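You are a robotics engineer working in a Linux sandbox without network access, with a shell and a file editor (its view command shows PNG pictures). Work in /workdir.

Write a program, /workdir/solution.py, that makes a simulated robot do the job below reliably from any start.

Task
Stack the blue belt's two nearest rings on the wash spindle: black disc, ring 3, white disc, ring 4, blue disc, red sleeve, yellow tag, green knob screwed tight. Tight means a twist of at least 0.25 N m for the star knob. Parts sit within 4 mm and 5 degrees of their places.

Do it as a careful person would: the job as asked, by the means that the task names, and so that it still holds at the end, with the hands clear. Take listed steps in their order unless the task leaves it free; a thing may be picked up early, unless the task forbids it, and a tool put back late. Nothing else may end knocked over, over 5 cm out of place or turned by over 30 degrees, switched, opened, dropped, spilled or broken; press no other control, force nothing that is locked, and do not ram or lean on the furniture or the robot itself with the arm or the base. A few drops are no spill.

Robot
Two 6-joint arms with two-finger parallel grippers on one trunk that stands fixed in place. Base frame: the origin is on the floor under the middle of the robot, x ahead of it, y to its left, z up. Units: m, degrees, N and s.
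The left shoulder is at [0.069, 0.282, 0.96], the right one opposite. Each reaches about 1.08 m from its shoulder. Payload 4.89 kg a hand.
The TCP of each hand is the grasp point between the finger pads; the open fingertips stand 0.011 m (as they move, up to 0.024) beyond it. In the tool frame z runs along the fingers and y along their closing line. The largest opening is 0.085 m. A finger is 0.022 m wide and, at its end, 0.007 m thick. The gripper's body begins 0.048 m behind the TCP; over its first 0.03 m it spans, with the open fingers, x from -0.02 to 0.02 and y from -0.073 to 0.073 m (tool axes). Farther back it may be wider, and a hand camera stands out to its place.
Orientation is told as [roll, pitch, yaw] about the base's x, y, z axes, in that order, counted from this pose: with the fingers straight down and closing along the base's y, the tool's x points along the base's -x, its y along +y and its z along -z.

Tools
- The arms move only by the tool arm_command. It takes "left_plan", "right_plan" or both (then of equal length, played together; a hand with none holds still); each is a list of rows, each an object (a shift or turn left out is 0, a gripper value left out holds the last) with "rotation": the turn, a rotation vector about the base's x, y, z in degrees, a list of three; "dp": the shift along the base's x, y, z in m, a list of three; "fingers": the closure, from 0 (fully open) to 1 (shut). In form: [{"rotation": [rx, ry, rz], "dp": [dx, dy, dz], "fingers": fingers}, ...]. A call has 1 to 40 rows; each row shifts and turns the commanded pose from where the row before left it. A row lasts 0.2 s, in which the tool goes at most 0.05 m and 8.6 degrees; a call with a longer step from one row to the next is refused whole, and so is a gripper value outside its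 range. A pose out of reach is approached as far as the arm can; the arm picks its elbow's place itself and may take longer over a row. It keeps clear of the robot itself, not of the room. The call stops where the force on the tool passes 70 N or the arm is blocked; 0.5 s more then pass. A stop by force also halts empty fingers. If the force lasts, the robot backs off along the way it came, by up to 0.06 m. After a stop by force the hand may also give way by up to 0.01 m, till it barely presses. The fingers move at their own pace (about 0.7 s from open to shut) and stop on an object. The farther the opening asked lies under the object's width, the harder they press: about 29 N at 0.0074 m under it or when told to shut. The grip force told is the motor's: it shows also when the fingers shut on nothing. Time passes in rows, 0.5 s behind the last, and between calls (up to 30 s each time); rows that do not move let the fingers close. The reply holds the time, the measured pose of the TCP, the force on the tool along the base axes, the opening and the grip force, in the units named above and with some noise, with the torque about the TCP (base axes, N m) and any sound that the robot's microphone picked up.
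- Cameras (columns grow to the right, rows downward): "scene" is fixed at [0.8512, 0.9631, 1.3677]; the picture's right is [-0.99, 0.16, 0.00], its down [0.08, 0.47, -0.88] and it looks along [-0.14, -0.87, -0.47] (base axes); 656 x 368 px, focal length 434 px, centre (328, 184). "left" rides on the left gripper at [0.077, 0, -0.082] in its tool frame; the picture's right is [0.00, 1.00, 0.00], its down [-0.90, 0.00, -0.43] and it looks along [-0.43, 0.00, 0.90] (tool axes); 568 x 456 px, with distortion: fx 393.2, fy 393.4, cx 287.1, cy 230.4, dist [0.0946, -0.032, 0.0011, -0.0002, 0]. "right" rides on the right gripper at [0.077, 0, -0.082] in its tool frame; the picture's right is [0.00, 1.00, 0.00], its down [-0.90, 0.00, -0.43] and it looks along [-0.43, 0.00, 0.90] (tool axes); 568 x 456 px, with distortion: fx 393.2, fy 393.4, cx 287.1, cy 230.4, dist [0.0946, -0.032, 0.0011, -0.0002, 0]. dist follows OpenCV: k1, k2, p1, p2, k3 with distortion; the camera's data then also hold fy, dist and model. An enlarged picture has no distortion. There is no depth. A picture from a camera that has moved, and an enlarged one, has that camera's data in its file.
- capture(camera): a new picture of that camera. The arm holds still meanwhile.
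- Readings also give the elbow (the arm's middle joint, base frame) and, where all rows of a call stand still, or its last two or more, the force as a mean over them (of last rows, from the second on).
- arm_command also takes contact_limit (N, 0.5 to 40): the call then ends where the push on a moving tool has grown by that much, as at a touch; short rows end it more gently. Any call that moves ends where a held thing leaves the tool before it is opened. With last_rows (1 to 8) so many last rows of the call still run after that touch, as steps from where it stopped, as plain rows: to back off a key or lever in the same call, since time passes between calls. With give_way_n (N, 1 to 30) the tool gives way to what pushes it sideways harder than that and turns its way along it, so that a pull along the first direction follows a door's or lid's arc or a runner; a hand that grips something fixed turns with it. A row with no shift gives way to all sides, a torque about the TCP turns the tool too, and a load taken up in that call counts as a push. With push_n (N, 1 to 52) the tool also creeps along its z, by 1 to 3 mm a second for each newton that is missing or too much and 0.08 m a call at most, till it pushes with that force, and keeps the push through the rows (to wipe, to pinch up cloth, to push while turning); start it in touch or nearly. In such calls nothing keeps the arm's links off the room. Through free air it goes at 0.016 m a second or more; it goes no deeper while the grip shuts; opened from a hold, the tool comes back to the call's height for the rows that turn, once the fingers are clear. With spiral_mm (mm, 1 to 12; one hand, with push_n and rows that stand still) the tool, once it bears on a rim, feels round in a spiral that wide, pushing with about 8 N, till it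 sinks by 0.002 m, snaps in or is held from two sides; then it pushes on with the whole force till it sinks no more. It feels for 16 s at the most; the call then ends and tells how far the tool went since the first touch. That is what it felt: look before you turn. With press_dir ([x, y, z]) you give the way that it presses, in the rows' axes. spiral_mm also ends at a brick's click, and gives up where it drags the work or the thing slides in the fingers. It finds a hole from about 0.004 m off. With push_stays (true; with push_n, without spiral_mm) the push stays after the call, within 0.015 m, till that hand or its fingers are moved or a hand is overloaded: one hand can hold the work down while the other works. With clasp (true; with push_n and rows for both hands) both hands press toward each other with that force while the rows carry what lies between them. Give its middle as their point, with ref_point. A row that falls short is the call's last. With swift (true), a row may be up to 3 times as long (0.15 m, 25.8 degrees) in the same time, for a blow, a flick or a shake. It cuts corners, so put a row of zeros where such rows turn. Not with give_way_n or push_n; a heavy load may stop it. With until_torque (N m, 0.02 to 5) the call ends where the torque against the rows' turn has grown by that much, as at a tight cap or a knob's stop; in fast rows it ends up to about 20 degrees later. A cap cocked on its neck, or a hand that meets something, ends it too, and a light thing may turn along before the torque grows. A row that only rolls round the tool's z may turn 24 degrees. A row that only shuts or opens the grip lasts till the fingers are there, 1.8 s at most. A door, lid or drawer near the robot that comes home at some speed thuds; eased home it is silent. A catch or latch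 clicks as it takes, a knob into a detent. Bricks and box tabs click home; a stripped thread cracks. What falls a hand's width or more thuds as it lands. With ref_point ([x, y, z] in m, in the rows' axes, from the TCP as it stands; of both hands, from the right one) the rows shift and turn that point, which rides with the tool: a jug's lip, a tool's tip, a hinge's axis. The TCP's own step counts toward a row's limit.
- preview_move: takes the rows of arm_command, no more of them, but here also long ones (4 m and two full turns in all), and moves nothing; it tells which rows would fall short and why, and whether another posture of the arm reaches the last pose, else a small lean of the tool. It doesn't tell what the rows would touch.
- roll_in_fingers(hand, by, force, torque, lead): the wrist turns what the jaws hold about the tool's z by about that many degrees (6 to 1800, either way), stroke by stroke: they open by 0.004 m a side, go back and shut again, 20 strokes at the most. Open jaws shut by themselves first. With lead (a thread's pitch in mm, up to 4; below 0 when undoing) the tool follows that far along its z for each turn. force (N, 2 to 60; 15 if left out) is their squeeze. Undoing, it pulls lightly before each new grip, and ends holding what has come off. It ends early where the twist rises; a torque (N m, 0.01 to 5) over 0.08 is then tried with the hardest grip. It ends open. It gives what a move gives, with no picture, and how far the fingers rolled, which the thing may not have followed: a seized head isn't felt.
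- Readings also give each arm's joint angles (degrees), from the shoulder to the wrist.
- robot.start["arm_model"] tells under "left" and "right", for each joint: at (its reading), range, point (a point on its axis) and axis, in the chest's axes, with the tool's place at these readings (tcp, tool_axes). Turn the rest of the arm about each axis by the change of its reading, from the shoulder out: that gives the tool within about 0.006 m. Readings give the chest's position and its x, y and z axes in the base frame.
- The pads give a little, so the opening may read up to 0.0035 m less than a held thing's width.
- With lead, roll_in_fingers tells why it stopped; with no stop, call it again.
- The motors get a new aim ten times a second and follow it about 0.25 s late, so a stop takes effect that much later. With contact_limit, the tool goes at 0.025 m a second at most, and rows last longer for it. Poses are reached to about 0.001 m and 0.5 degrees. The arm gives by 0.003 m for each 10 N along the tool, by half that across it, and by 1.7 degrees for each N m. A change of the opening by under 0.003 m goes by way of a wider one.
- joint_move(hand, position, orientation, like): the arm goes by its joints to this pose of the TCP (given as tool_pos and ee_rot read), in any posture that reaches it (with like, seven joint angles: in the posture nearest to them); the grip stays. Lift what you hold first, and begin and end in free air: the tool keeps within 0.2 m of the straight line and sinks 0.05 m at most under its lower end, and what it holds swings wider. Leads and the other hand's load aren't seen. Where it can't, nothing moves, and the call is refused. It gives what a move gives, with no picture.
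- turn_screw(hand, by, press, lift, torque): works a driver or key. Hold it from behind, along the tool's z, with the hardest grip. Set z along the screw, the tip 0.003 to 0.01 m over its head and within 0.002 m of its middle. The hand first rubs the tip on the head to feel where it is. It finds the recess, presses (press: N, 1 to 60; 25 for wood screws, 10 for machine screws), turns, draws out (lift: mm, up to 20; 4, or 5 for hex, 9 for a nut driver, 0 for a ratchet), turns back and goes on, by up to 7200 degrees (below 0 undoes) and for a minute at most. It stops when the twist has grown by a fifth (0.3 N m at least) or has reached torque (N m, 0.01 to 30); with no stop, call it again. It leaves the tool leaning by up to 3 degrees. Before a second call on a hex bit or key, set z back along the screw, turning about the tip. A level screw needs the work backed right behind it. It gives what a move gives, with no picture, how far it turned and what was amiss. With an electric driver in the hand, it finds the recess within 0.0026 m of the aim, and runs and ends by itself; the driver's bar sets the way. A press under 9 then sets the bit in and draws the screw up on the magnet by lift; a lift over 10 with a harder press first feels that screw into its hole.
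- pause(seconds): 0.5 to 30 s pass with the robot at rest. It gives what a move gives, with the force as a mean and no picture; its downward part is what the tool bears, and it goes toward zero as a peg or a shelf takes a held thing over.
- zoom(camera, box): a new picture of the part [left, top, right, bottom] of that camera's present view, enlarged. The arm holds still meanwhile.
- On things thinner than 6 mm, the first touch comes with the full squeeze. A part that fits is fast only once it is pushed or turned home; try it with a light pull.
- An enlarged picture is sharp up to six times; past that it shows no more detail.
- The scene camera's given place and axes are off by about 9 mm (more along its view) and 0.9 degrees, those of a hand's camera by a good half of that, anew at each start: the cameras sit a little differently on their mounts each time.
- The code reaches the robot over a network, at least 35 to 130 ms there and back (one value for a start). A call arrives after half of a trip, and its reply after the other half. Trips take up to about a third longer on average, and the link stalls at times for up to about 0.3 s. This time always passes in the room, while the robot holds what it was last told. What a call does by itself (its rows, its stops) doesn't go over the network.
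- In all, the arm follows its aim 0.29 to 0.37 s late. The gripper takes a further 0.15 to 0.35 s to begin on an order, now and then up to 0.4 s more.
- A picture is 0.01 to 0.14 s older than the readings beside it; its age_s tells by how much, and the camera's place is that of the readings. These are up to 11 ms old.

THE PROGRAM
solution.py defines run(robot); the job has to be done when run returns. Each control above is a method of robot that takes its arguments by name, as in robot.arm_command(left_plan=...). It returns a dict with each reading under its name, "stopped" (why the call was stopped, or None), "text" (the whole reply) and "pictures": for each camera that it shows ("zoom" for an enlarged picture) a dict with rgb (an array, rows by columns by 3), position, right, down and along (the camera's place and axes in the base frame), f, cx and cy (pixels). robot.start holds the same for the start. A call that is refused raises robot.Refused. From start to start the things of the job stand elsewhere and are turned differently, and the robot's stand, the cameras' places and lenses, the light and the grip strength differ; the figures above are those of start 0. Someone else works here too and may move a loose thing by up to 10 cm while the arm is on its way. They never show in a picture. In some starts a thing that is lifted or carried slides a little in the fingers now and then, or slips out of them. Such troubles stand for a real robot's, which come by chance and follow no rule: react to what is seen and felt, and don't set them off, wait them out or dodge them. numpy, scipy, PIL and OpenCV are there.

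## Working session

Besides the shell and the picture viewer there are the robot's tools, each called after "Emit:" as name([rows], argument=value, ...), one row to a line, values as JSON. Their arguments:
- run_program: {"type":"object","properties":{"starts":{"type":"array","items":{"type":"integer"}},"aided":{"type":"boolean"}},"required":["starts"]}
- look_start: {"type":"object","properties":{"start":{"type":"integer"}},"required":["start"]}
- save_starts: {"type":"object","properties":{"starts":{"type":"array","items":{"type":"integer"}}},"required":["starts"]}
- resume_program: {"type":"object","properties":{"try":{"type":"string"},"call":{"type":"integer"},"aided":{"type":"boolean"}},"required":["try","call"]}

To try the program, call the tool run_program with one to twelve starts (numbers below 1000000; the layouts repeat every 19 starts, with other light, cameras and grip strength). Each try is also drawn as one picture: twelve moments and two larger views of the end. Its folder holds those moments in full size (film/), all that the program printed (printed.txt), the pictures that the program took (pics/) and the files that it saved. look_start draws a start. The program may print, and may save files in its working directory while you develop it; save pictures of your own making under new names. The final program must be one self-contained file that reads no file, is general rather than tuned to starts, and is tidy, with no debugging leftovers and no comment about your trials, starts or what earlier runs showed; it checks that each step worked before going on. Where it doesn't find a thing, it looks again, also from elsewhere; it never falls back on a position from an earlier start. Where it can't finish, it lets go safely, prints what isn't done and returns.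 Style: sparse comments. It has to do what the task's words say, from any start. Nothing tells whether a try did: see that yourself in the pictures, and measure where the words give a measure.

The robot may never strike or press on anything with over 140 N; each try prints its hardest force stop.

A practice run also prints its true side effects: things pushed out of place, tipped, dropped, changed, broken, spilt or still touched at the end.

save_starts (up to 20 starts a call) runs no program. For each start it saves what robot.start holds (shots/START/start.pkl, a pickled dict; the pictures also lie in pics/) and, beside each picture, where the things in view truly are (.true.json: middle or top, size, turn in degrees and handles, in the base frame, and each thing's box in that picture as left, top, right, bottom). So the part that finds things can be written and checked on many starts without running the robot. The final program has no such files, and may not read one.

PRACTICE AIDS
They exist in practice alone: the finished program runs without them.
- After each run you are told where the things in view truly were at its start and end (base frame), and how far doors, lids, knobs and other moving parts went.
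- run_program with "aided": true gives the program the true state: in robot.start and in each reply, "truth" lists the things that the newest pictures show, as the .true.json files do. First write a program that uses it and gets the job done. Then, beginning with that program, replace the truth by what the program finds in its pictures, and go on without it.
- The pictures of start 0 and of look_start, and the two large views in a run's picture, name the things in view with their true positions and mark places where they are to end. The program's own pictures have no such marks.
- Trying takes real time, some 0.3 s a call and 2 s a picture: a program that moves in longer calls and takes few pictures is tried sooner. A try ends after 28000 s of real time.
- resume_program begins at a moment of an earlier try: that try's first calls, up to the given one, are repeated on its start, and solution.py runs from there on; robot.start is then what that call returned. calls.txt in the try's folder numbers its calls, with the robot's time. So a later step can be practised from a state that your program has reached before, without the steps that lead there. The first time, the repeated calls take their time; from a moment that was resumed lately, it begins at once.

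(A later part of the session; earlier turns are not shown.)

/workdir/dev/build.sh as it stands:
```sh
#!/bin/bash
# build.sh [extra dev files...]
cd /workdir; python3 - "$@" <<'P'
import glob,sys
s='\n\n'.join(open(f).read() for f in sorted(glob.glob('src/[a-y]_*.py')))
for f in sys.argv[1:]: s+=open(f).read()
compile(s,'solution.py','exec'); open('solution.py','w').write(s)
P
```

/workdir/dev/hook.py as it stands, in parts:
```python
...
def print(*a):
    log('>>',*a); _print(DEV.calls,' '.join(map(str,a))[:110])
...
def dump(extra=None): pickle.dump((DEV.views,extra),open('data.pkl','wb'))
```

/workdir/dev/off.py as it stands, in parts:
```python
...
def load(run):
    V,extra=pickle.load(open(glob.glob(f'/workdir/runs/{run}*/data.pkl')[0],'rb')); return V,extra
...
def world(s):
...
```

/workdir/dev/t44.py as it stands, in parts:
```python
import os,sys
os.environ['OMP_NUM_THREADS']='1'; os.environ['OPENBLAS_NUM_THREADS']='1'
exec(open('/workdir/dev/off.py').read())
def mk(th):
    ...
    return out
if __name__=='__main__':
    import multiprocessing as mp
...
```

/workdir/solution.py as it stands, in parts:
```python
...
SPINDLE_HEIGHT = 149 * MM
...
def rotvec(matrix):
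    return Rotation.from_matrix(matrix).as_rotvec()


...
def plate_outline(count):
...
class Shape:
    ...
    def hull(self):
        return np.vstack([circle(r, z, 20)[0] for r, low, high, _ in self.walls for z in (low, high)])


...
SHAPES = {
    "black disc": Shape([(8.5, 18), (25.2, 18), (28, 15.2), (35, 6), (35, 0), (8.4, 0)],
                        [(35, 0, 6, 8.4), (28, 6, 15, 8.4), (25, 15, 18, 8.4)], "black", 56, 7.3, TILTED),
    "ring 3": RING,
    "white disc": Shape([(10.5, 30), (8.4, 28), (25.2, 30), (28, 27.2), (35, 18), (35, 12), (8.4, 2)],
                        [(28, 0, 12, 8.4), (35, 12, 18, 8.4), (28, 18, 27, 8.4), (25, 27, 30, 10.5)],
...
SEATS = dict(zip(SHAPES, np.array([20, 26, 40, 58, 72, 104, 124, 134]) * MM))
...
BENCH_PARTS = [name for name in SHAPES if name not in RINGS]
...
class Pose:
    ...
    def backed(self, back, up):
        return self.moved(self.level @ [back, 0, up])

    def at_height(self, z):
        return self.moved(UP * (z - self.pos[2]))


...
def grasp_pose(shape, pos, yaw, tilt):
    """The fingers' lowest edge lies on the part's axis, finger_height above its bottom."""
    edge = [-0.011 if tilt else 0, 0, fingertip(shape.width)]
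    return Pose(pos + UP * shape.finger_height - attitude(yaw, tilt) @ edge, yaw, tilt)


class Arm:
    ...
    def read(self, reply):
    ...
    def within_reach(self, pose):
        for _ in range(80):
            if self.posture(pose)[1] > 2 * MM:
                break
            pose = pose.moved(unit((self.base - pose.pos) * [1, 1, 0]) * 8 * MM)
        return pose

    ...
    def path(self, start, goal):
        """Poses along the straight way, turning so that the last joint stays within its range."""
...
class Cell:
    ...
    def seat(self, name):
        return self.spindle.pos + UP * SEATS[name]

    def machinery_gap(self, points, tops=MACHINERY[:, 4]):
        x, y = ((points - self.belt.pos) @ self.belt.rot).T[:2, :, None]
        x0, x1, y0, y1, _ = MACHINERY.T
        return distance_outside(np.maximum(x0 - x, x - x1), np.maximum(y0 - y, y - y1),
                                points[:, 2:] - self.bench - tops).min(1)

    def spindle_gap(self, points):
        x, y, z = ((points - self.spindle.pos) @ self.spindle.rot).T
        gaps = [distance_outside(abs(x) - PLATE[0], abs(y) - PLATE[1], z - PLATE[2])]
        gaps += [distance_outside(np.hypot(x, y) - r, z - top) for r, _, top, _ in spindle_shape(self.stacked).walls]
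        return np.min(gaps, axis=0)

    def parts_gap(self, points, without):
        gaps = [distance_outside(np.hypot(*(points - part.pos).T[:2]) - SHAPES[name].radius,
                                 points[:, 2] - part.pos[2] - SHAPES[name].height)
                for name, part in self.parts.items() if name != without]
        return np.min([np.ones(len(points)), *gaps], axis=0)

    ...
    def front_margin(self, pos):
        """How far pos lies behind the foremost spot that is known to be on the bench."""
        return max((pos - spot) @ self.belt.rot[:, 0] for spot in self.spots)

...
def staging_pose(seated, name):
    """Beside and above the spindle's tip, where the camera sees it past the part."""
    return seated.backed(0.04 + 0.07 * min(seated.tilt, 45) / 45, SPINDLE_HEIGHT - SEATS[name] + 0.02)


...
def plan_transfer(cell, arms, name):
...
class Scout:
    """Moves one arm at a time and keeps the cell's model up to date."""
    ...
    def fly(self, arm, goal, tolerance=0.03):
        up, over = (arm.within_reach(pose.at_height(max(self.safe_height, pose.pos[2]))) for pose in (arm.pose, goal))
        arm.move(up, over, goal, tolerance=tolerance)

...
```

```bash
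cd /workdir; cat > dev/t45.py <<'E'
import os,sys
os.environ['OMP_NUM_THREADS']='1'; os.environ['OPENBLAS_NUM_THREADS']='1'
exec(open('/workdir/dev/off.py').read())
def key(p): return [round(float(v),4) for v in p.pos]+[round(float(p.yaw),1),round(float(p.tilt),1)]
def one(job):
    s,seed=job; rng=np.random.default_rng(seed); arms,c=world(s); out=[]
    name=rng.choice(['spindle']*6+BENCH_PARTS); o=c.spindle if name=='spindle' else c.parts[name]
    for _ in range(200):
        a=rng.uniform(0,7); p=o.pos+rng.uniform(.06,.1)*np.array([np.cos(a),np.sin(a),0])
        P=np.vstack([p+plate_outline(9)[0]@o.rot.T if name=='spindle' else p+SHAPES[name].hull()]); P[:,2]=.805
        g=min(c.machinery_gap(P).min(),c.parts_gap(P,name).min(),1 if name=='spindle' else c.spindle_gap(P).min())
        if g>.015 and c.front_margin(p)>-.04: break
    else: return []
    if seed%100: o.pos=p
    safe=c.bench+SPINDLE_HEIGHT+.055
    for n in SHAPES:
      for k in range(4):
        pl=plan_transfer(c,arms,n); arm=pl.arm; sh=SHAPES[n]
        A=grasp_pose(sh,c.parts[n].pos,pl.take_yaw,pl.tilt); B=grasp_pose(sh,c.seat(n) if pl.relay is None else pl.relay,pl.set_yaw,pl.tilt)
        seq=[arm.within_reach(A.at_height(safe)),A,A.backed(0,.04)]
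        if pl.relay is None:
            st=staging_pose(B,n); hov=B.backed(0,SPINDLE_HEIGHT-SEATS[n]+.008)
            seq+=[st,hov.backed(0,.012),B,arm.within_reach(B.at_height(max(safe,B.pos[2]+.025))),arm.within_reach(st.backed(0,.02))]
        else: seq+=[B.backed(0,.035),B,arm.within_reach(B.at_height(safe))]
        out.append((s,seed,n,arm.side,[key(p) for p in seq]))
        if pl.relay is None: break
        c.parts[n].pos=pl.relay
      del c.parts[n]; c.stacked+=(n,)
    return out
if __name__=='__main__':
    import multiprocessing as mp
    R=sum(mp.Pool(2).map(one,[(s,s*100+k) for s in range(19) for k in range(int(sys.argv[1]))]),[])
    seen=set(); U=[]
    for r in R:
        k=repr(r[3:])
        if k not in seen: seen.add(k); U.append(r)
    print(len(R),len(U)); open('dev/seqs.py','w').write('\nSEQS='+repr(U)+'\n')
E
time python3 dev/t45.py 6
cat > dev/x7.py <<'E'

import pickle
def run(robot):
    job=Scout(robot); out=[]
    for a in job.arms: job.fly(a,a.rest)
    for arm in job.arms:
        job.fly(arm,Pose([.5,np.sign(arm.base[1])*.25,1.05],0,0))
        for s,seed,n,side,seq in SEQS:
            if side!=arm.side: continue
            goals=[Pose(k[:3],k[3],k[4]) for k in seq]; P=[]
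            for a,b in zip([arm.pose]+goals,goals):
                q=arm.path(a,b); P+=q[::-1][::max(1,int(np.ceil(len(q)/9)),3)][::-1]
            rows,pos,rot=[],arm.pos,arm.rot
            for p in P[:40]:
                rows.append({'dp':(p.pos-pos).tolist(),'rotation':np.degrees(rotvec(p.rot@rot.T)).tolist()}); pos,rot=p.pos,p.rot
            try: t=robot.preview_move(**{arm.side+'_plan':rows})['text']
            except robot.Refused as e: t='REFUSED '+str(e)
            out.append((s,seed,n,side,[(p.pos.round(3).tolist(),round(p.yaw),round(p.tilt)) for p in P],t))
        job.fly(arm,arm.rest)
    pickle.dump(out,open('prev.pkl','wb'))
E
dev/build.sh dev/seqs.py dev/x7.py; ls -la solution.py
```

```text
926 559
-rw-r--r-- 1 agent agent 263138 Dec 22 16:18 solution.py
real	7m45.751s
user	14m47.325s
sys	0m0.373s
```

Emit:
run_program(starts=[0])

```text
start 0: the program ran to its end; ended at 89 s after 565 calls; force stops 0; side effects: none; picture: runs/028_start0/film.png
truly, at the start (base frame, m): wash spindle middle [0.756, -0.109, 0.874], turned 116.0 degrees; black disc middle [0.605, 0.231, 0.809], turned -125.0 degrees; white disc middle [0.688, 0.065, 0.815], turned -25.0 degrees; blue disc middle [0.738, 0.184, 0.816], turned 145.0 degrees; red sleeve middle [0.689, 0.284, 0.81], turned 128.0 degrees; yellow lot tag middle [0.673, 0.451, 0.805], turned -177.0 degrees; steel ring middle [0.938, -0.208, 0.893], turned -17.0 degrees; steel ring middle [1.045, -0.21, 0.893], turned -65.0 degrees; star knob middle [0.788, 0.357, 0.811], turned 154.0 degrees; bench scale tare button middle [0.874, 0.465, 0.819], slid to -0.0 (shut 0.0, open 0.002); steel ring middle [0.909, 0.343, 0.818], turned -90.0 degrees; gauge block drawer middle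 [0.753, 0.43, 0.687], slid to 0.0 (shut 0.0, open 0.36)
truly, at the end (base frame, m): wash spindle middle [0.756, -0.109, 0.874], turned 116.0 degrees; black disc middle [0.605, 0.231, 0.809], turned -125.0 degrees; white disc middle [0.688, 0.065, 0.815], turned -25.0 degrees; blue disc middle [0.738, 0.184, 0.816], turned 145.0 degrees; red sleeve middle [0.689, 0.284, 0.81], turned 128.0 degrees; yellow lot tag middle [0.673, 0.451, 0.805], turned -177.0 degrees; steel ring middle [0.938, -0.208, 0.893], turned -17.0 degrees; steel ring middle [1.045, -0.21, 0.893], turned -65.0 degrees; star knob middle [0.788, 0.357, 0.811], turned 154.0 degrees
truly, parts that move: bench scale tare button slides from 0 (shut) to 2 (open) mm: -0 at the start, -0 to -0 on the way, -0 at the end; gauge block drawer slides from 0 (shut) to 360 (open) mm: 0 at the start, 0 to 0 on the way, 0 at the end
```

```bash
cd /workdir; cp dev/solution_026.py solution.py; python3 - <<'E'
import pickle,collections,re
O=pickle.load(open('runs/028_start0/prev.pkl','rb'))
c=collections.Counter(re.sub(r'[-\d.]+','#',o[5])[:200] for o in O)
for k,v in c.most_common(20): print(v,k)
E
```

```text
559 every row is in reach
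```

```bash
cd /workdir; dev/build.sh; cp solution.py dev/solution_029.py; rm -rf dev/src_029; cp -r src dev/src_029; python3 - <<'E'
import ast,re,collections
s=open('solution.py').read(); t=ast.parse(s)
print(len(s.splitlines()),'lines; longest',max(map(len,s.splitlines())))
words=collections.Counter(re.findall(r'[A-Za-z_]\w*',s))
for n in ast.walk(t):
    if isinstance(n,(ast.FunctionDef,ast.ClassDef)) and words[n.name]<2: print('unused',n.name)
    if isinstance(n,ast.Name) and isinstance(n.ctx,ast.Store) and words[n.id]<2: print('unused',n.id)
    if isinstance(n,ast.Attribute) and isinstance(n.ctx,ast.Store) and words[n.attr]<2: print('unused attr',n.attr)
for f in ast.walk(t):
    if isinstance(f,ast.FunctionDef):
        st={n.id for n in ast.walk(f) if isinstance(n,ast.Name) and isinstance(n.ctx,ast.Store)}|{a.arg for a in f.args.args}
        ld={n.id for n in ast.walk(f) if isinstance(n,ast.Name) and isinstance(n.ctx,ast.Load)}
        if st-ld-{'_','self'}: print(f.name,st-ld-{'_','self'})
print([l for l in s.splitlines() if '#' in l or 'print(' in l or 'open(' in l or 'truth' in l])
E
```

```text
1445 lines; longest 120
["# The hand's possible tilts and their merits. Low on the spindle only a tilted hand clears the shaft.", "# The fixed machinery, in mm from the middle of the blue belt's near end: x from, x to, y from, y to, height.", '    # The models of hand and machinery are generous, so a slight overlap is a last resort, guarded by touch.', "# Rows of views over the bench, from the belt's near end: along it, across it, and the hand's yaw and tilt.", "# Swing from the arm's heading, tilt, distance, and how far the aim lies back and aside.", '        print("The rings\' numbers could not be read; they are taken in their order on the belt.")', '                print(f"Trying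 again: {trouble}.")', '        print("The hands could not be moved clear.")', '        print(f"Stopped: {trouble}.")', '    print(f"Not done: {\', \'.join(missing)}." if missing else "All parts are stacked and the knob is tight.")']
```

Emit:
run_program(starts=[201])

```text
start 201: the program ran to its end; ended at 825 s after 292 calls; force stops 0; side effects: none; picture: runs/029_start201/film.png
truly, at the start (base frame, m): wash spindle middle [0.578, -0.097, 0.874], turned -93.0 degrees; black disc middle [0.507, 0.095, 0.809], turned 145.0 degrees; white disc middle [0.625, 0.077, 0.815], turned 130.0 degrees; blue disc middle [0.481, 0.362, 0.816], turned 180.0 degrees; red sleeve middle [0.618, 0.308, 0.81], turned -163.0 degrees; yellow lot tag middle [0.631, 0.429, 0.805], turned -141.0 degrees; steel ring middle [0.796, -0.21, 0.893], turned -23.0 degrees; steel ring middle [0.917, -0.216, 0.893], turned -65.0 degrees; star knob middle [0.502, 0.269, 0.811], turned -54.0 degrees; steel ring middle [0.759, 0.343, 0.818], turned -90.0 degrees; parts tray middle [0.805, 0.25, 0.809], turned -90.0 degrees; steel ring middle [0.852, 0.25, 0.818], turned -22.0 degrees; bench scale tare button middle [0.724, 0.465, 0.819], slid to -0.0 (shut 0.0, open 0.002); steel ring middle [0.852, 0.343, 0.818], turned -39.0 degrees; demagnetiser pulse button middle [0.968, 0.318, 0.856], slid to -0.0 (shut 0.0, open 0.004); bench scale middle [0.81, 0.52, 0.809], turned -90.0 degrees
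truly, at the end (base frame, m): wash spindle middle [0.578, -0.097, 0.874], turned -93.0 degrees; blue disc middle [0.579, -0.097, 0.888], turned 137.0 degrees; red sleeve middle [0.579, -0.097, 0.914], turned 156.0 degrees; yellow lot tag middle [0.579, -0.097, 0.929], turned 164.0 degrees; steel ring middle [0.579, -0.097, 0.839], turned 6.0 degrees; steel ring middle [0.579, -0.097, 0.871], turned -55.0 degrees; star knob middle [0.578, -0.097, 0.945], turned -120.0 degrees
truly, parts that move: bench scale tare button slides from 0 (shut) to 2 (open) mm: -0 at the start, -0 to -0 on the way, -0 at the end; demagnetiser pulse button slides from 0 (shut) to 4 (open) mm: -0 at the start, -0 to -0 on the way, -0 at the end; gauge block drawer slides from 0 (shut) to 360 (open) mm: 0 at the start, 0 to 0 on the way, 0 at the end; demagnetiser switch turns from 0 (shut) to 60 (open) degrees: 0 at the start, 0 to 0 on the way, 0 at the end
All parts are stacked and the knob is tight.
```

```bash
cd /workdir; cmp solution.py dev/solution_029.py && echo "solution.py is the clean build"; cat runs/029_start201/printed.txt; ls runs | tail -3; df -h /workdir | tail -1
```

```text
solution.py is the clean build
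All parts are stacked and the knob is tight.
027_start11
028_start0
029_start201
/dev/vda        252G  5.1G   77G   7% /
```

Emit:
run_program(starts=[220,221,222,223,224,225,226,227,228,229,230,231])

```text
start 220: the program ran to its end; ended at 825 s after 312 calls; force stops 0; side effects: none; picture: runs/030_start220/film.png
truly, at the start (base frame, m): wash spindle middle [0.578, -0.097, 0.874], turned -93.0 degrees; black disc middle [0.507, 0.095, 0.809], turned 145.0 degrees; white disc middle [0.625, 0.077, 0.815], turned 130.0 degrees; blue disc middle [0.481, 0.362, 0.816], turned 180.0 degrees; red sleeve middle [0.618, 0.308, 0.81], turned -163.0 degrees; yellow lot tag middle [0.631, 0.429, 0.805], turned -141.0 degrees; steel ring middle [0.796, -0.21, 0.893], turned -23.0 degrees; steel ring middle [0.917, -0.216, 0.893], turned -65.0 degrees; star knob middle [0.502, 0.269, 0.811], turned -54.0 degrees; steel ring middle [0.759, 0.343, 0.818], turned -90.0 degrees; bench scale tare button middle [0.724, 0.465, 0.819], slid to -0.0 (shut 0.0, open 0.002); parts tray middle [0.805, 0.25, 0.809], turned -90.0 degrees; steel ring middle [0.852, 0.343, 0.818], turned -39.0 degrees; steel ring middle [0.852, 0.25, 0.818], turned -22.0 degrees; bench scale middle [0.81, 0.52, 0.809], turned -90.0 degrees
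truly, at the end (base frame, m): wash spindle middle [0.578, -0.097, 0.874], turned -93.0 degrees; black disc middle [0.578, -0.096, 0.829], turned 125.0 degrees; white disc middle [0.578, -0.096, 0.855], turned 161.0 degrees; blue disc middle [0.578, -0.097, 0.888], turned 139.0 degrees; red sleeve middle [0.578, -0.096, 0.914], turned 157.0 degrees; yellow lot tag middle [0.579, -0.097, 0.929], turned 164.0 degrees; steel ring middle [0.578, -0.096, 0.839], turned 8.0 degrees; steel ring middle [0.578, -0.096, 0.871], turned -55.0 degrees; star knob middle [0.578, -0.097, 0.945], turned -121.0 degrees
truly, parts that move: bench scale tare button slides from 0 (shut) to 2 (open) mm: -0 at the start, -0 to -0 on the way, -0 at the end; gauge block drawer slides from 0 (shut) to 360 (open) mm: 0 at the start, 0 to 0 on the way, 0 at the end; demagnetiser pulse button slides from 0 (shut) to 4 (open) mm: -0 at the start, -0 to -0 on the way, -0 at the end; demagnetiser switch turns from 0 (shut) to 60 (open) degrees: 0 at the start, 0 to 0 on the way, 0 at the end
Trying again: the white disc is not where it was.
All parts are stacked and the knob is tight.

start 221: the program ran to its end; ended at 798 s after 279 calls; force stops 0; side effects: none; picture: runs/030_start221/film.png
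truly, at the start (base frame, m): wash spindle middle [0.633, -0.136, 0.874], turned -131.0 degrees; black disc middle [0.51, 0.035, 0.809], turned -102.0 degrees; white disc middle [0.6, 0.152, 0.815], turned -108.0 degrees; blue disc middle [0.501, 0.345, 0.816], turned -82.0 degrees; red sleeve middle [0.609, 0.064, 0.81], turned 8.0 degrees; yellow lot tag middle [0.477, 0.132, 0.805], turned 31.0 degrees; steel ring middle [0.823, -0.308, 0.893], turned -21.0 degrees; steel ring middle [1.014, -0.31, 0.893], turned -159.0 degrees; star knob middle [0.612, -0.003, 0.811], turned -149.0 degrees; steel ring middle [0.759, 0.243, 0.818], turned -90.0 degrees; bench scale tare button middle [0.724, 0.365, 0.819], slid to -0.0 (shut 0.0, open 0.002); parts tray middle [0.805, 0.15, 0.809], turned -90.0 degrees; steel ring middle [0.852, 0.243, 0.818], turned -39.0 degrees; steel ring middle [0.852, 0.15, 0.818], turned -22.0 degrees; bench scale middle [0.81, 0.42, 0.809], turned -90.0 degrees
truly, at the end (base frame, m): wash spindle middle [0.633, -0.136, 0.874], turned -131.0 degrees; black disc middle [0.633, -0.135, 0.829], turned -111.0 degrees; white disc middle [0.632, -0.136, 0.855], turned -134.0 degrees; blue disc middle [0.632, -0.136, 0.888], turned -137.0 degrees; red sleeve middle [0.633, -0.136, 0.914], turned -5.0 degrees; yellow lot tag middle [0.633, -0.136, 0.929], turned 5.0 degrees; steel ring middle [0.633, -0.136, 0.839], turned -6.0 degrees; steel ring middle [0.633, -0.136, 0.871], turned -149.0 degrees; star knob middle [0.633, -0.136, 0.945], turned 170.0 degrees
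truly, parts that move: bench scale tare button slides from 0 (shut) to 2 (open) mm: -0 at the start, -0 to -0 on the way, -0 at the end; gauge block drawer slides from 0 (shut) to 360 (open) mm: 0 at the start, 0 to 0 on the way, 0 at the end; gauge platen slides from 0 (shut) to 55 (open) mm: -0 at the start, -0 to -0 on the way, -0 at the end; demagnetiser switch turns from 0 (shut) to 60 (open) degrees: 0 at the start, 0 to 0 on the way, 0 at the end
All parts are stacked and the knob is tight.

start 222: the program ran to its end; ended at 753 s after 278 calls; force stops 0; side effects: none; picture: runs/030_start222/film.png
truly, at the start (base frame, m): wash spindle middle [0.534, -0.158, 0.874], turned 56.0 degrees; black disc middle [0.436, 0.043, 0.809], turned 42.0 degrees; white disc middle [0.55, 0.037, 0.815], turned -36.0 degrees; blue disc middle [0.605, 0.195, 0.816], turned -99.0 degrees; red sleeve middle [0.528, 0.215, 0.81], turned 176.0 degrees; yellow lot tag middle [0.453, 0.226, 0.805], turned -66.0 degrees; steel ring middle [0.759, -0.299, 0.893], turned 10.0 degrees; steel ring middle [0.882, -0.31, 0.893], turned 112.0 degrees; star knob middle [0.462, 0.334, 0.811], turned 40.0 degrees; bench scale tare button middle [0.674, 0.365, 0.819], slid to -0.0 (shut 0.0, open 0.002); steel ring middle [0.709, 0.243, 0.818], turned -90.0 degrees; steel ring middle [0.802, 0.243, 0.818], turned -39.0 degrees; bench scale middle [0.76, 0.42, 0.809], turned -90.0 degrees; parts tray middle [0.755, 0.15, 0.809], turned -90.0 degrees; steel ring middle [0.802, 0.15, 0.818], turned -22.0 degrees; demagnetiser pulse button middle [0.918, 0.218, 0.856], slid to -0.0 (shut 0.0, open 0.004)
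truly, at the end (base frame, m): wash spindle middle [0.534, -0.158, 0.874], turned 56.0 degrees; black disc middle [0.534, -0.158, 0.829], turned 18.0 degrees; white disc middle [0.534, -0.158, 0.855], turned -51.0 degrees; blue disc middle [0.534, -0.158, 0.888], turned -144.0 degrees; red sleeve middle [0.535, -0.158, 0.914], turned 141.0 degrees; yellow lot tag middle [0.534, -0.158, 0.929], turned -108.0 degrees; steel ring middle [0.534, -0.158, 0.839], turned 31.0 degrees; steel ring middle [0.535, -0.158, 0.871], turned 122.0 degrees; star knob middle [0.534, -0.158, 0.945], turned -33.0 degrees
truly, parts that move: bench scale tare button slides from 0 (shut) to 2 (open) mm: -0 at the start, -0 to -0 on the way, -0 at the end; demagnetiser pulse button slides from 0 (shut) to 4 (open) mm: -0 at the start, -0 to -0 on the way, -0 at the end; gauge block drawer slides from 0 (shut) to 360 (open) mm: 0 at the start, 0 to 0 on the way, 0 at the end; ramp roller turns from 0 (shut) to 360 (open) degrees: 0 at the start, 0 to 0 on the way, 0 at the end
All parts are stacked and the knob is tight.

start 223: the program ran to its end; ended at 779 s after 301 calls; force stops 0; side effects: none; picture: runs/030_start223/film.png
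truly, at the start (base frame, m): wash spindle middle [0.557, 0.015, 0.874], turned -96.0 degrees; black disc middle [0.465, 0.174, 0.809], turned 155.0 degrees; white disc middle [0.58, 0.189, 0.815], turned 91.0 degrees; blue disc middle [0.455, 0.522, 0.816], turned 94.0 degrees; red sleeve middle [0.478, 0.324, 0.81], turned -176.0 degrees; yellow lot tag middle [0.539, 0.467, 0.805], turned -93.0 degrees; steel ring middle [0.74, -0.162, 0.893], turned -20.0 degrees; steel ring middle [0.845, -0.16, 0.893], turned -65.0 degrees; star knob middle [0.602, 0.301, 0.811], turned -124.0 degrees; steel ring middle [0.709, 0.393, 0.818], turned -90.0 degrees; steel ring middle [0.802, 0.393, 0.818], turned -39.0 degrees; parts tray middle [0.755, 0.3, 0.809], turned -90.0 degrees; bench scale tare button middle [0.674, 0.515, 0.819], slid to -0.0 (shut 0.0, open 0.002); steel ring middle [0.802, 0.3, 0.818], turned -22.0 degrees; demagnetiser pulse button middle [0.918, 0.368, 0.856], slid to -0.0 (shut 0.0, open 0.004); bench scale middle [0.76, 0.57, 0.809], turned -90.0 degrees
truly, at the end (base frame, m): wash spindle middle [0.557, 0.015, 0.874], turned -96.0 degrees; black disc middle [0.557, 0.015, 0.829], turned 134.0 degrees; white disc middle [0.557, 0.015, 0.855], turned 71.0 degrees; blue disc middle [0.556, 0.015, 0.888], turned 25.0 degrees; red sleeve middle [0.556, 0.015, 0.914], turned 143.0 degrees; yellow lot tag middle [0.556, 0.015, 0.929], turned -148.0 degrees; steel ring middle [0.557, 0.015, 0.839], turned 10.0 degrees; steel ring middle [0.557, 0.015, 0.871], turned -60.0 degrees; star knob middle [0.557, 0.015, 0.945], turned 172.0 degrees
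truly, parts that move: bench scale tare button slides from 0 (shut) to 2 (open) mm: -0 at the start, -0 to -0 on the way, -0 at the end; demagnetiser pulse button slides from 0 (shut) to 4 (open) mm: -0 at the start, -0 to -0 on the way, -0 at the end; gauge block drawer slides from 0 (shut) to 360 (open) mm: 0 at the start, 0 to 0 on the way, 0 at the end; ramp roller turns from 0 (shut) to 360 (open) degrees: 0 at the start, 0 to 0 on the way, 0 at the end; ramp roller turns from 0 (shut) to 360 (open) degrees: 0 at the start, 0 to 0 on the way, 0 at the end
All parts are stacked and the knob is tight.

start 224: the program ran to its end; ended at 781 s after 282 calls; force stops 0; side effects: none; picture: runs/030_start224/film.png
truly, at the start (base frame, m): wash spindle middle [0.591, -0.189, 0.874], turned -108.0 degrees; black disc middle [0.48, -0.035, 0.809], turned 103.0 degrees; white disc middle [0.639, -0.031, 0.815], turned -12.0 degrees; blue disc middle [0.628, 0.154, 0.816], turned -100.0 degrees; red sleeve middle [0.633, 0.362, 0.81], turned -15.0 degrees; yellow lot tag middle [0.496, 0.094, 0.805], turned 167.0 degrees; steel ring middle [0.789, -0.265, 0.893], turned -22.0 degrees; steel ring middle [0.895, -0.26, 0.893], turned -65.0 degrees; star knob middle [0.602, 0.267, 0.811], turned -22.0 degrees; steel ring middle [0.759, 0.293, 0.818], turned -90.0 degrees; parts tray middle [0.805, 0.2, 0.809], turned -90.0 degrees; bench scale tare button middle [0.724, 0.415, 0.819], slid to -0.0 (shut 0.0, open 0.002); steel ring middle [0.852, 0.2, 0.818], turned -22.0 degrees; steel ring middle [0.852, 0.293, 0.818], turned -39.0 degrees
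truly, at the end (base frame, m): wash spindle middle [0.591, -0.189, 0.874], turned -108.0 degrees; black disc middle [0.591, -0.19, 0.829], turned 83.0 degrees; white disc middle [0.592, -0.189, 0.855], turned -22.0 degrees; blue disc middle [0.591, -0.19, 0.888], turned -130.0 degrees; red sleeve middle [0.591, -0.189, 0.914], turned -65.0 degrees; yellow lot tag middle [0.591, -0.19, 0.929], turned 138.0 degrees; steel ring middle [0.591, -0.189, 0.839], turned 8.0 degrees; steel ring middle [0.592, -0.189, 0.871], turned -50.0 degrees; star knob middle [0.591, -0.189, 0.945], turned -97.0 degrees
truly, parts that move: bench scale tare button slides from 0 (shut) to 2 (open) mm: -0 at the start, -0 to -0 on the way, -0 at the end; gauge block drawer slides from 0 (shut) to 360 (open) mm: 0 at the start, 0 to 0 on the way, 0 at the end; demagnetiser pulse button slides from 0 (shut) to 4 (open) mm: -0 at the start, -0 to -0 on the way, -0 at the end; gauge platen slides from 0 (shut) to 55 (open) mm: -0 at the start, -0 to -0 on the way, -0 at the end; ramp roller turns from 0 (shut) to 360 (open) degrees: 0 at the start, 0 to 0 on the way, 0 at the end
All parts are stacked and the knob is tight.

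start 225: the program ran to its end; ended at 833 s after 288 calls; force stops 0; side effects: none; picture: runs/030_start225/film.png
truly, at the start (base frame, m): wash spindle middle [0.738, -0.094, 0.874], turned -1.0 degrees; black disc middle [0.584, 0.159, 0.809], turned 84.0 degrees; white disc middle [0.697, 0.061, 0.815], turned -19.0 degrees; blue disc middle [0.73, 0.189, 0.816], turned -113.0 degrees; red sleeve middle [0.685, 0.386, 0.81], turned 115.0 degrees; yellow lot tag middle [0.573, 0.303, 0.805], turned -61.0 degrees; steel ring middle [0.92, -0.258, 0.893], turned -21.0 degrees; steel ring middle [1.044, -0.256, 0.893], turned -152.0 degrees; star knob middle [0.659, 0.31, 0.811], turned -137.0 degrees
truly, at the end (base frame, m): wash spindle middle [0.738, -0.094, 0.874], turned -1.0 degrees; black disc middle [0.738, -0.094, 0.829], turned 74.0 degrees; white disc middle [0.738, -0.095, 0.855], turned -29.0 degrees; blue disc middle [0.738, -0.094, 0.888], turned -134.0 degrees; red sleeve middle [0.738, -0.095, 0.914], turned 75.0 degrees; yellow lot tag middle [0.738, -0.094, 0.929], turned -90.0 degrees; steel ring middle [0.739, -0.094, 0.839], turned -7.0 degrees; steel ring middle [0.739, -0.094, 0.871], turned -142.0 degrees; star knob middle [0.738, -0.094, 0.945], turned 163.0 degrees
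truly, parts that move: bench scale tare button slides from 0 (shut) to 2 (open) mm: -0 at the start, -0 to -0 on the way, -0 at the end; gauge block drawer slides from 0 (shut) to 360 (open) mm: 0 at the start, 0 to 0 on the way, 0 at the end; ramp roller turns from 0 (shut) to 360 (open) degrees: 0 at the start, 0 to 0 on the way, 0 at the end; gauge platen slides from 0 (shut) to 55 (open) mm: -0 at the start, -0 to -0 on the way, -0 at the end; demagnetiser pulse button slides from 0 (shut) to 4 (open) mm: -0 at the start, -0 to -0 on the way, -0 at the end; ramp roller turns from 0 (shut) to 360 (open) degrees: 0 at the start, 0 to 0 on the way, 0 at the end; ramp roller turns from 0 (shut) to 360 (open) degrees: 0 at the start, 0 to 0 on the way, 0 at the end; ramp roller turns from 0 (shut) to 360 (open) degrees: 0 at the start, 0 to 0 on the way, 0 at the end
All parts are stacked and the knob is tight.

start 226: the program ran to its end; ended at 856 s after 309 calls; force stops 0; side effects: none; picture: runs/030_start226/film.png
truly, at the start (base frame, m): wash spindle middle [0.74, -0.242, 0.874], turned 32.0 degrees; black disc middle [0.651, -0.106, 0.809], turned -112.0 degrees; white disc middle [0.79, -0.088, 0.815], turned 110.0 degrees; blue disc middle [0.684, 0.148, 0.816], turned -60.0 degrees; red sleeve middle [0.814, 0.126, 0.81], turned 126.0 degrees; yellow lot tag middle [0.68, 0.299, 0.805], turned -106.0 degrees; steel ring middle [0.961, -0.339, 0.893], turned 2.0 degrees; steel ring middle [1.11, -0.384, 0.893], turned 5.0 degrees; star knob middle [0.798, 0.302, 0.811], turned -169.0 degrees
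truly, at the end (base frame, m): wash spindle middle [0.74, -0.242, 0.874], turned 32.0 degrees; black disc middle [0.74, -0.241, 0.829], turned -118.0 degrees; white disc middle [0.74, -0.241, 0.855], turned 94.0 degrees; blue disc middle [0.739, -0.241, 0.888], turned -91.0 degrees; red sleeve middle [0.74, -0.242, 0.914], turned 56.0 degrees; yellow lot tag middle [0.74, -0.242, 0.929], turned -147.0 degrees; steel ring middle [0.739, -0.241, 0.839], turned 7.0 degrees; steel ring middle [0.74, -0.242, 0.871], turned 55.0 degrees; star knob middle [0.74, -0.242, 0.945], turned 116.0 degrees
truly, parts that move: bench scale tare button slides from 0 (shut) to 2 (open) mm: -0 at the start, -0 to -0 on the way, -0 at the end; gauge block drawer slides from 0 (shut) to 360 (open) mm: 0 at the start, 0 to 0 on the way, 0 at the end; demagnetiser pulse button slides from 0 (shut) to 4 (open) mm: -0 at the start, -0 to -0 on the way, -0 at the end; height gauge zero button slides from 0 (shut) to 4 (open) mm: -0 at the start, -0 to -0 on the way, -0 at the end; ramp roller turns from 0 (shut) to 360 (open) degrees: 0 at the start, 0 to 0 on the way, 0 at the end; ramp roller turns from 0 (shut) to 360 (open) degrees: 0 at the start, 0 to 0 on the way, 0 at the end; ramp roller turns from 0 (shut) to 360 (open) degrees: 0 at the start, 0 to 0 on the way, 0 at the end; ramp roller turns from 0 (shut) to 360 (open) degrees: 0 at the start, 0 to 0 on the way, 0 at the end
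All parts are stacked and the knob is tight.

start 227: the program ran to its end; ended at 843 s after 293 calls; force stops 0; side effects: none; picture: runs/030_start227/film.png
truly, at the start (base frame, m): wash spindle middle [0.803, -0.171, 0.874], turned 142.0 degrees; black disc middle [0.621, -0.096, 0.809], turned 29.0 degrees; white disc middle [0.697, 0.016, 0.815], turned 53.0 degrees; blue disc middle [0.67, 0.161, 0.816], turned -119.0 degrees; red sleeve middle [0.543, 0.159, 0.81], turned 141.0 degrees; yellow lot tag middle [0.552, 0.092, 0.805], turned 94.0 degrees; steel ring middle [0.826, -0.336, 0.893], turned -41.0 degrees; steel ring middle [1.026, -0.328, 0.893], turned -57.0 degrees; star knob middle [0.637, 0.307, 0.811], turned 113.0 degrees; bench scale tare button middle [0.774, 0.365, 0.819], slid to -0.0 (shut 0.0, open 0.002); steel ring middle [0.809, 0.243, 0.818], turned -90.0 degrees; parts tray middle [0.855, 0.15, 0.809], turned -90.0 degrees; steel ring middle [0.902, 0.243, 0.818], turned -39.0 degrees; bench scale middle [0.86, 0.42, 0.809], turned -90.0 degrees; steel ring middle [0.902, 0.15, 0.818], turned -22.0 degrees; gauge block drawer middle [0.653, 0.33, 0.687], slid to 0.0 (shut 0.0, open 0.36)
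truly, at the end (base frame, m): wash spindle middle [0.803, -0.171, 0.874], turned 142.0 degrees; black disc middle [0.803, -0.171, 0.829], turned 20.0 degrees; white disc middle [0.804, -0.171, 0.855], turned 39.0 degrees; blue disc middle [0.803, -0.171, 0.888], turned -143.0 degrees; red sleeve middle [0.803, -0.171, 0.914], turned 117.0 degrees; yellow lot tag middle [0.803, -0.171, 0.929], turned 69.0 degrees; steel ring middle [0.803, -0.17, 0.839], turned 1.0 degrees; steel ring middle [0.803, -0.171, 0.871], turned -32.0 degrees; star knob middle [0.803, -0.171, 0.945], turned 37.0 degrees
truly, parts that move: bench scale tare button slides from 0 (shut) to 2 (open) mm: -0 at the start, -0 to -0 on the way, -0 at the end; gauge block drawer slides from 0 (shut) to 360 (open) mm: 0 at the start, 0 to 0 on the way, 0 at the end; demagnetiser pulse button slides from 0 (shut) to 4 (open) mm: -0 at the start, -0 to -0 on the way, -0 at the end; gauge platen slides from 0 (shut) to 55 (open) mm: -0 at the start, -0 to -0 on the way, -0 at the end; ramp roller turns from 0 (shut) to 360 (open) degrees: 0 at the start, 0 to 0 on the way, 0 at the end; demagnetiser switch turns from 0 (shut) to 60 (open) degrees: 0 at the start, 0 to 0 on the way, 0 at the end
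All parts are stacked and the knob is tight.

start 228: the program ran to its end; ended at 856 s after 307 calls; force stops 0; side effects: none; picture: runs/030_start228/film.png
truly, at the start (base frame, m): wash spindle middle [0.756, -0.109, 0.874], turned 116.0 degrees; black disc middle [0.605, 0.231, 0.809], turned -125.0 degrees; white disc middle [0.688, 0.065, 0.815], turned -25.0 degrees; blue disc middle [0.738, 0.184, 0.816], turned 145.0 degrees; red sleeve middle [0.689, 0.284, 0.81], turned 128.0 degrees; yellow lot tag middle [0.673, 0.451, 0.805], turned -177.0 degrees; steel ring middle [0.938, -0.208, 0.893], turned -17.0 degrees; steel ring middle [1.045, -0.21, 0.893], turned -65.0 degrees; star knob middle [0.788, 0.357, 0.811], turned 154.0 degrees
truly, at the end (base frame, m): wash spindle middle [0.756, -0.11, 0.874], turned 116.0 degrees; black disc middle [0.756, -0.109, 0.829], turned -144.0 degrees; white disc middle [0.756, -0.109, 0.855], turned -41.0 degrees; blue disc middle [0.756, -0.109, 0.888], turned 124.0 degrees; red sleeve middle [0.756, -0.11, 0.914], turned 102.0 degrees; yellow lot tag middle [0.756, -0.11, 0.929], turned 133.0 degrees; steel ring middle [0.758, -0.109, 0.839], turned -13.0 degrees; steel ring middle [0.756, -0.11, 0.871], turned -60.0 degrees; star knob middle [0.756, -0.11, 0.945], turned 84.0 degrees
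truly, parts that move: bench scale tare button slides from 0 (shut) to 2 (open) mm: -0 at the start, -0 to -0 on the way, -0 at the end; gauge block drawer slides from 0 (shut) to 360 (open) mm: 0 at the start, 0 to 0 on the way, 0 at the end; demagnetiser pulse button slides from 0 (shut) to 4 (open) mm: -0 at the start, -0 to -0 on the way, -0 at the end; demagnetiser switch turns from 0 (shut) to 60 (open) degrees: 0 at the start, 0 to 0 on the way, 0 at the end
Trying again: the black disc is not where it was.
All parts are stacked and the knob is tight.

start 229: the program ran to its end; ended at 879 s after 301 calls; force stops 0; side effects: none; picture: runs/030_start229/film.png
truly, at the start (base frame, m): wash spindle middle [0.666, -0.019, 0.874], turned 170.0 degrees; black disc middle [0.491, 0.167, 0.809], turned -22.0 degrees; white disc middle [0.635, 0.144, 0.815], turned -82.0 degrees; blue disc middle [0.628, 0.322, 0.816], turned -95.0 degrees; red sleeve middle [0.602, 0.487, 0.81], turned 148.0 degrees; yellow lot tag middle [0.518, 0.418, 0.805], turned 68.0 degrees; steel ring middle [0.797, -0.151, 0.893], turned -19.0 degrees; steel ring middle [0.904, -0.163, 0.893], turned -69.0 degrees; star knob middle [0.539, 0.261, 0.811], turned -78.0 degrees; bench scale tare button middle [0.724, 0.515, 0.819], slid to -0.0 (shut 0.0, open 0.002); steel ring middle [0.759, 0.393, 0.818], turned -90.0 degrees; parts tray middle [0.805, 0.3, 0.809], turned -90.0 degrees; gauge block drawer middle [0.603, 0.48, 0.687], slid to 0.0 (shut 0.0, open 0.36); steel ring middle [0.852, 0.393, 0.818], turned -39.0 degrees; bench scale middle [0.81, 0.57, 0.809], turned -90.0 degrees; steel ring middle [0.852, 0.3, 0.818], turned -22.0 degrees
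truly, at the end (base frame, m): wash spindle middle [0.666, -0.019, 0.874], turned 170.0 degrees; black disc middle [0.666, -0.02, 0.829], turned -28.0 degrees; white disc middle [0.666, -0.019, 0.855], turned -92.0 degrees; blue disc middle [0.666, -0.019, 0.888], turned -123.0 degrees; red sleeve middle [0.666, -0.019, 0.914], turned 100.0 degrees; yellow lot tag middle [0.666, -0.02, 0.929], turned 33.0 degrees; steel ring middle [0.666, -0.019, 0.839], turned -5.0 degrees; steel ring middle [0.666, -0.019, 0.871], turned -54.0 degrees; star knob middle [0.666, -0.019, 0.945], turned -142.0 degrees
truly, parts that move: bench scale tare button slides from 0 (shut) to 2 (open) mm: -0 at the start, -0 to -0 on the way, -0 at the end; gauge block drawer slides from 0 (shut) to 360 (open) mm: 0 at the start, 0 to 0 on the way, 0 at the end; demagnetiser pulse button slides from 0 (shut) to 4 (open) mm: -0 at the start, -0 to -0 on the way, -0 at the end; gauge platen slides from 0 (shut) to 55 (open) mm: -0 at the start, -0 to -0 on the way, -0 at the end
Trying again: the black disc is not where it was.
All parts are stacked and the knob is tight.

start 230: the program ran to its end; ended at 817 s after 261 calls; force stops 0; side effects: none; picture: runs/030_start230/film.png
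truly, at the start (base frame, m): wash spindle middle [0.717, -0.145, 0.874], turned 43.0 degrees; black disc middle [0.69, 0.084, 0.809], turned -142.0 degrees; white disc middle [0.805, -0.007, 0.815], turned -15.0 degrees; blue disc middle [0.734, 0.216, 0.816], turned -123.0 degrees; red sleeve middle [0.597, 0.332, 0.81], turned -170.0 degrees; yellow lot tag middle [0.606, 0.223, 0.805], turned -92.0 degrees; steel ring middle [0.901, -0.257, 0.893], turned -18.0 degrees; steel ring middle [0.995, -0.261, 0.893], turned -65.0 degrees; star knob middle [0.693, 0.349, 0.811], turned 105.0 degrees
truly, at the end (base frame, m): wash spindle middle [0.717, -0.145, 0.874], turned 43.0 degrees; black disc middle [0.717, -0.146, 0.829], turned -155.0 degrees; white disc middle [0.717, -0.146, 0.855], turned -25.0 degrees; blue disc middle [0.717, -0.146, 0.888], turned -148.0 degrees; red sleeve middle [0.716, -0.145, 0.914], turned 145.0 degrees; yellow lot tag middle [0.717, -0.146, 0.929], turned -121.0 degrees; steel ring middle [0.716, -0.146, 0.839], turned -5.0 degrees; steel ring middle [0.717, -0.145, 0.871], turned -60.0 degrees; star knob middle [0.717, -0.145, 0.945], turned 32.0 degrees
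truly, parts that move: bench scale tare button slides from 0 (shut) to 2 (open) mm: -0 at the start, -0 to -0 on the way, -0 at the end; gauge block drawer slides from 0 (shut) to 360 (open) mm: 0 at the start, 0 to 0 on the way, 0 at the end; demagnetiser pulse button slides from 0 (shut) to 4 (open) mm: -0 at the start, -0 to -0 on the way, -0 at the end; demagnetiser switch turns from 0 (shut) to 60 (open) degrees: 0 at the start, 0 to 0 on the way, 0 at the end
All parts are stacked and the knob is tight.

start 231: the program ran to its end; ended at 834 s after 297 calls; force stops 0; side effects: none; picture: runs/030_start231/film.png
truly, at the start (base frame, m): wash spindle middle [0.829, -0.049, 0.874], turned 131.0 degrees; black disc middle [0.555, 0.174, 0.809], turned -145.0 degrees; white disc middle [0.615, 0.05, 0.815], turned 161.0 degrees; blue disc middle [0.743, 0.213, 0.816], turned -75.0 degrees; red sleeve middle [0.752, 0.387, 0.81], turned 59.0 degrees; yellow lot tag middle [0.75, 0.121, 0.805], turned 148.0 degrees; steel ring middle [0.9, -0.206, 0.893], turned -17.0 degrees; steel ring middle [0.995, -0.21, 0.893], turned -65.0 degrees; star knob middle [0.643, 0.3, 0.811], turned -81.0 degrees; steel ring middle [0.859, 0.343, 0.818], turned -90.0 degrees; bench scale tare button middle [0.824, 0.465, 0.819], slid to -0.0 (shut 0.0, open 0.002)
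truly, at the end (base frame, m): wash spindle middle [0.829, -0.049, 0.874], turned 131.0 degrees; white disc middle [0.829, -0.049, 0.855], turned 146.0 degrees; blue disc middle [0.829, -0.049, 0.888], turned -90.0 degrees; red sleeve middle [0.828, -0.049, 0.914], turned 25.0 degrees; yellow lot tag middle [0.828, -0.049, 0.929], turned 142.0 degrees; steel ring middle [0.83, -0.049, 0.839], turned -7.0 degrees; steel ring middle [0.829, -0.049, 0.871], turned -50.0 degrees; star knob middle [0.829, -0.049, 0.945], turned -156.0 degrees
truly, parts that move: bench scale tare button slides from 0 (shut) to 2 (open) mm: -0 at the start, -0 to -0 on the way, -0 at the end; gauge block drawer slides from 0 (shut) to 360 (open) mm: 0 at the start, 0 to 0 on the way, 0 at the end; demagnetiser pulse button slides from 0 (shut) to 4 (open) mm: -0 at the start, -0 to -0 on the way, -0 at the end; demagnetiser switch turns from 0 (shut) to 60 (open) degrees: 0 at the start, 0 to 0 on the way, 0 at the end
All parts are stacked and the knob is tight.
```

```bash
cd /workdir; ls runs/030_start220 runs/030_start220/film; for d in runs/030_start*; do echo "== $d"; grep -i "roll_in" $d/calls.txt | cut -c1-260; done; tail -5 runs/030_start220/calls.txt | cut -c1-300
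```

```text
runs/030_start220:
calls.txt
film
film.png
pics
printed.txt
solution.py

runs/030_start220/film:
00_0s.png
01_34s.png
02_70s.png
03_104s.png
04_144s.png
05_193s.png
06_244s.png
07_315s.png
08_392s.png
09_489s.png
10_613s.png
11_825s.png
== runs/030_start220
296 711.9 s roll_in_fingers
299 778.3 s roll_in_fingers
302 805.0 s roll_in_fingers
== runs/030_start221
263 661.4 s roll_in_fingers
266 729.0 s roll_in_fingers
269 778.6 s roll_in_fingers
== runs/030_start222
262 626.9 s roll_in_fingers
265 694.1 s roll_in_fingers
268 733.5 s roll_in_fingers
== runs/030_start223
285 658.6 s roll_in_fingers
288 724.9 s roll_in_fingers
291 763.3 s roll_in_fingers
== runs/030_start224
266 664.2 s roll_in_fingers
269 732.5 s roll_in_fingers
272 760.1 s roll_in_fingers
== runs/030_start225
272 694.1 s roll_in_fingers
275 762.8 s roll_in_fingers
278 813.0 s roll_in_fingers
== runs/030_start226
293 719.2 s roll_in_fingers
296 788.2 s roll_in_fingers
299 837.0 s roll_in_fingers
== runs/030_start227
277 703.9 s roll_in_fingers
280 772.4 s roll_in_fingers
283 823.8 s roll_in_fingers
== runs/030_start228
291 738.8 s roll_in_fingers
294 806.4 s roll_in_fingers
297 833.7 s roll_in_fingers
== runs/030_start229
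285 763.2 s roll_in_fingers
288 831.0 s roll_in_fingers
291 859.0 s roll_in_fingers
== runs/030_start230
245 675.2 s roll_in_fingers
248 745.3 s roll_in_fingers
251 795.8 s roll_in_fingers
== runs/030_start231
281 717.6 s roll_in_fingers
284 785.1 s roll_in_fingers
287 811.7 s roll_in_fingers
308 815.4 s capture
309 817.0 s arm_command
310 818.4 s arm_command
311 823.5 s arm_command
312 825.0 s arm_command
```

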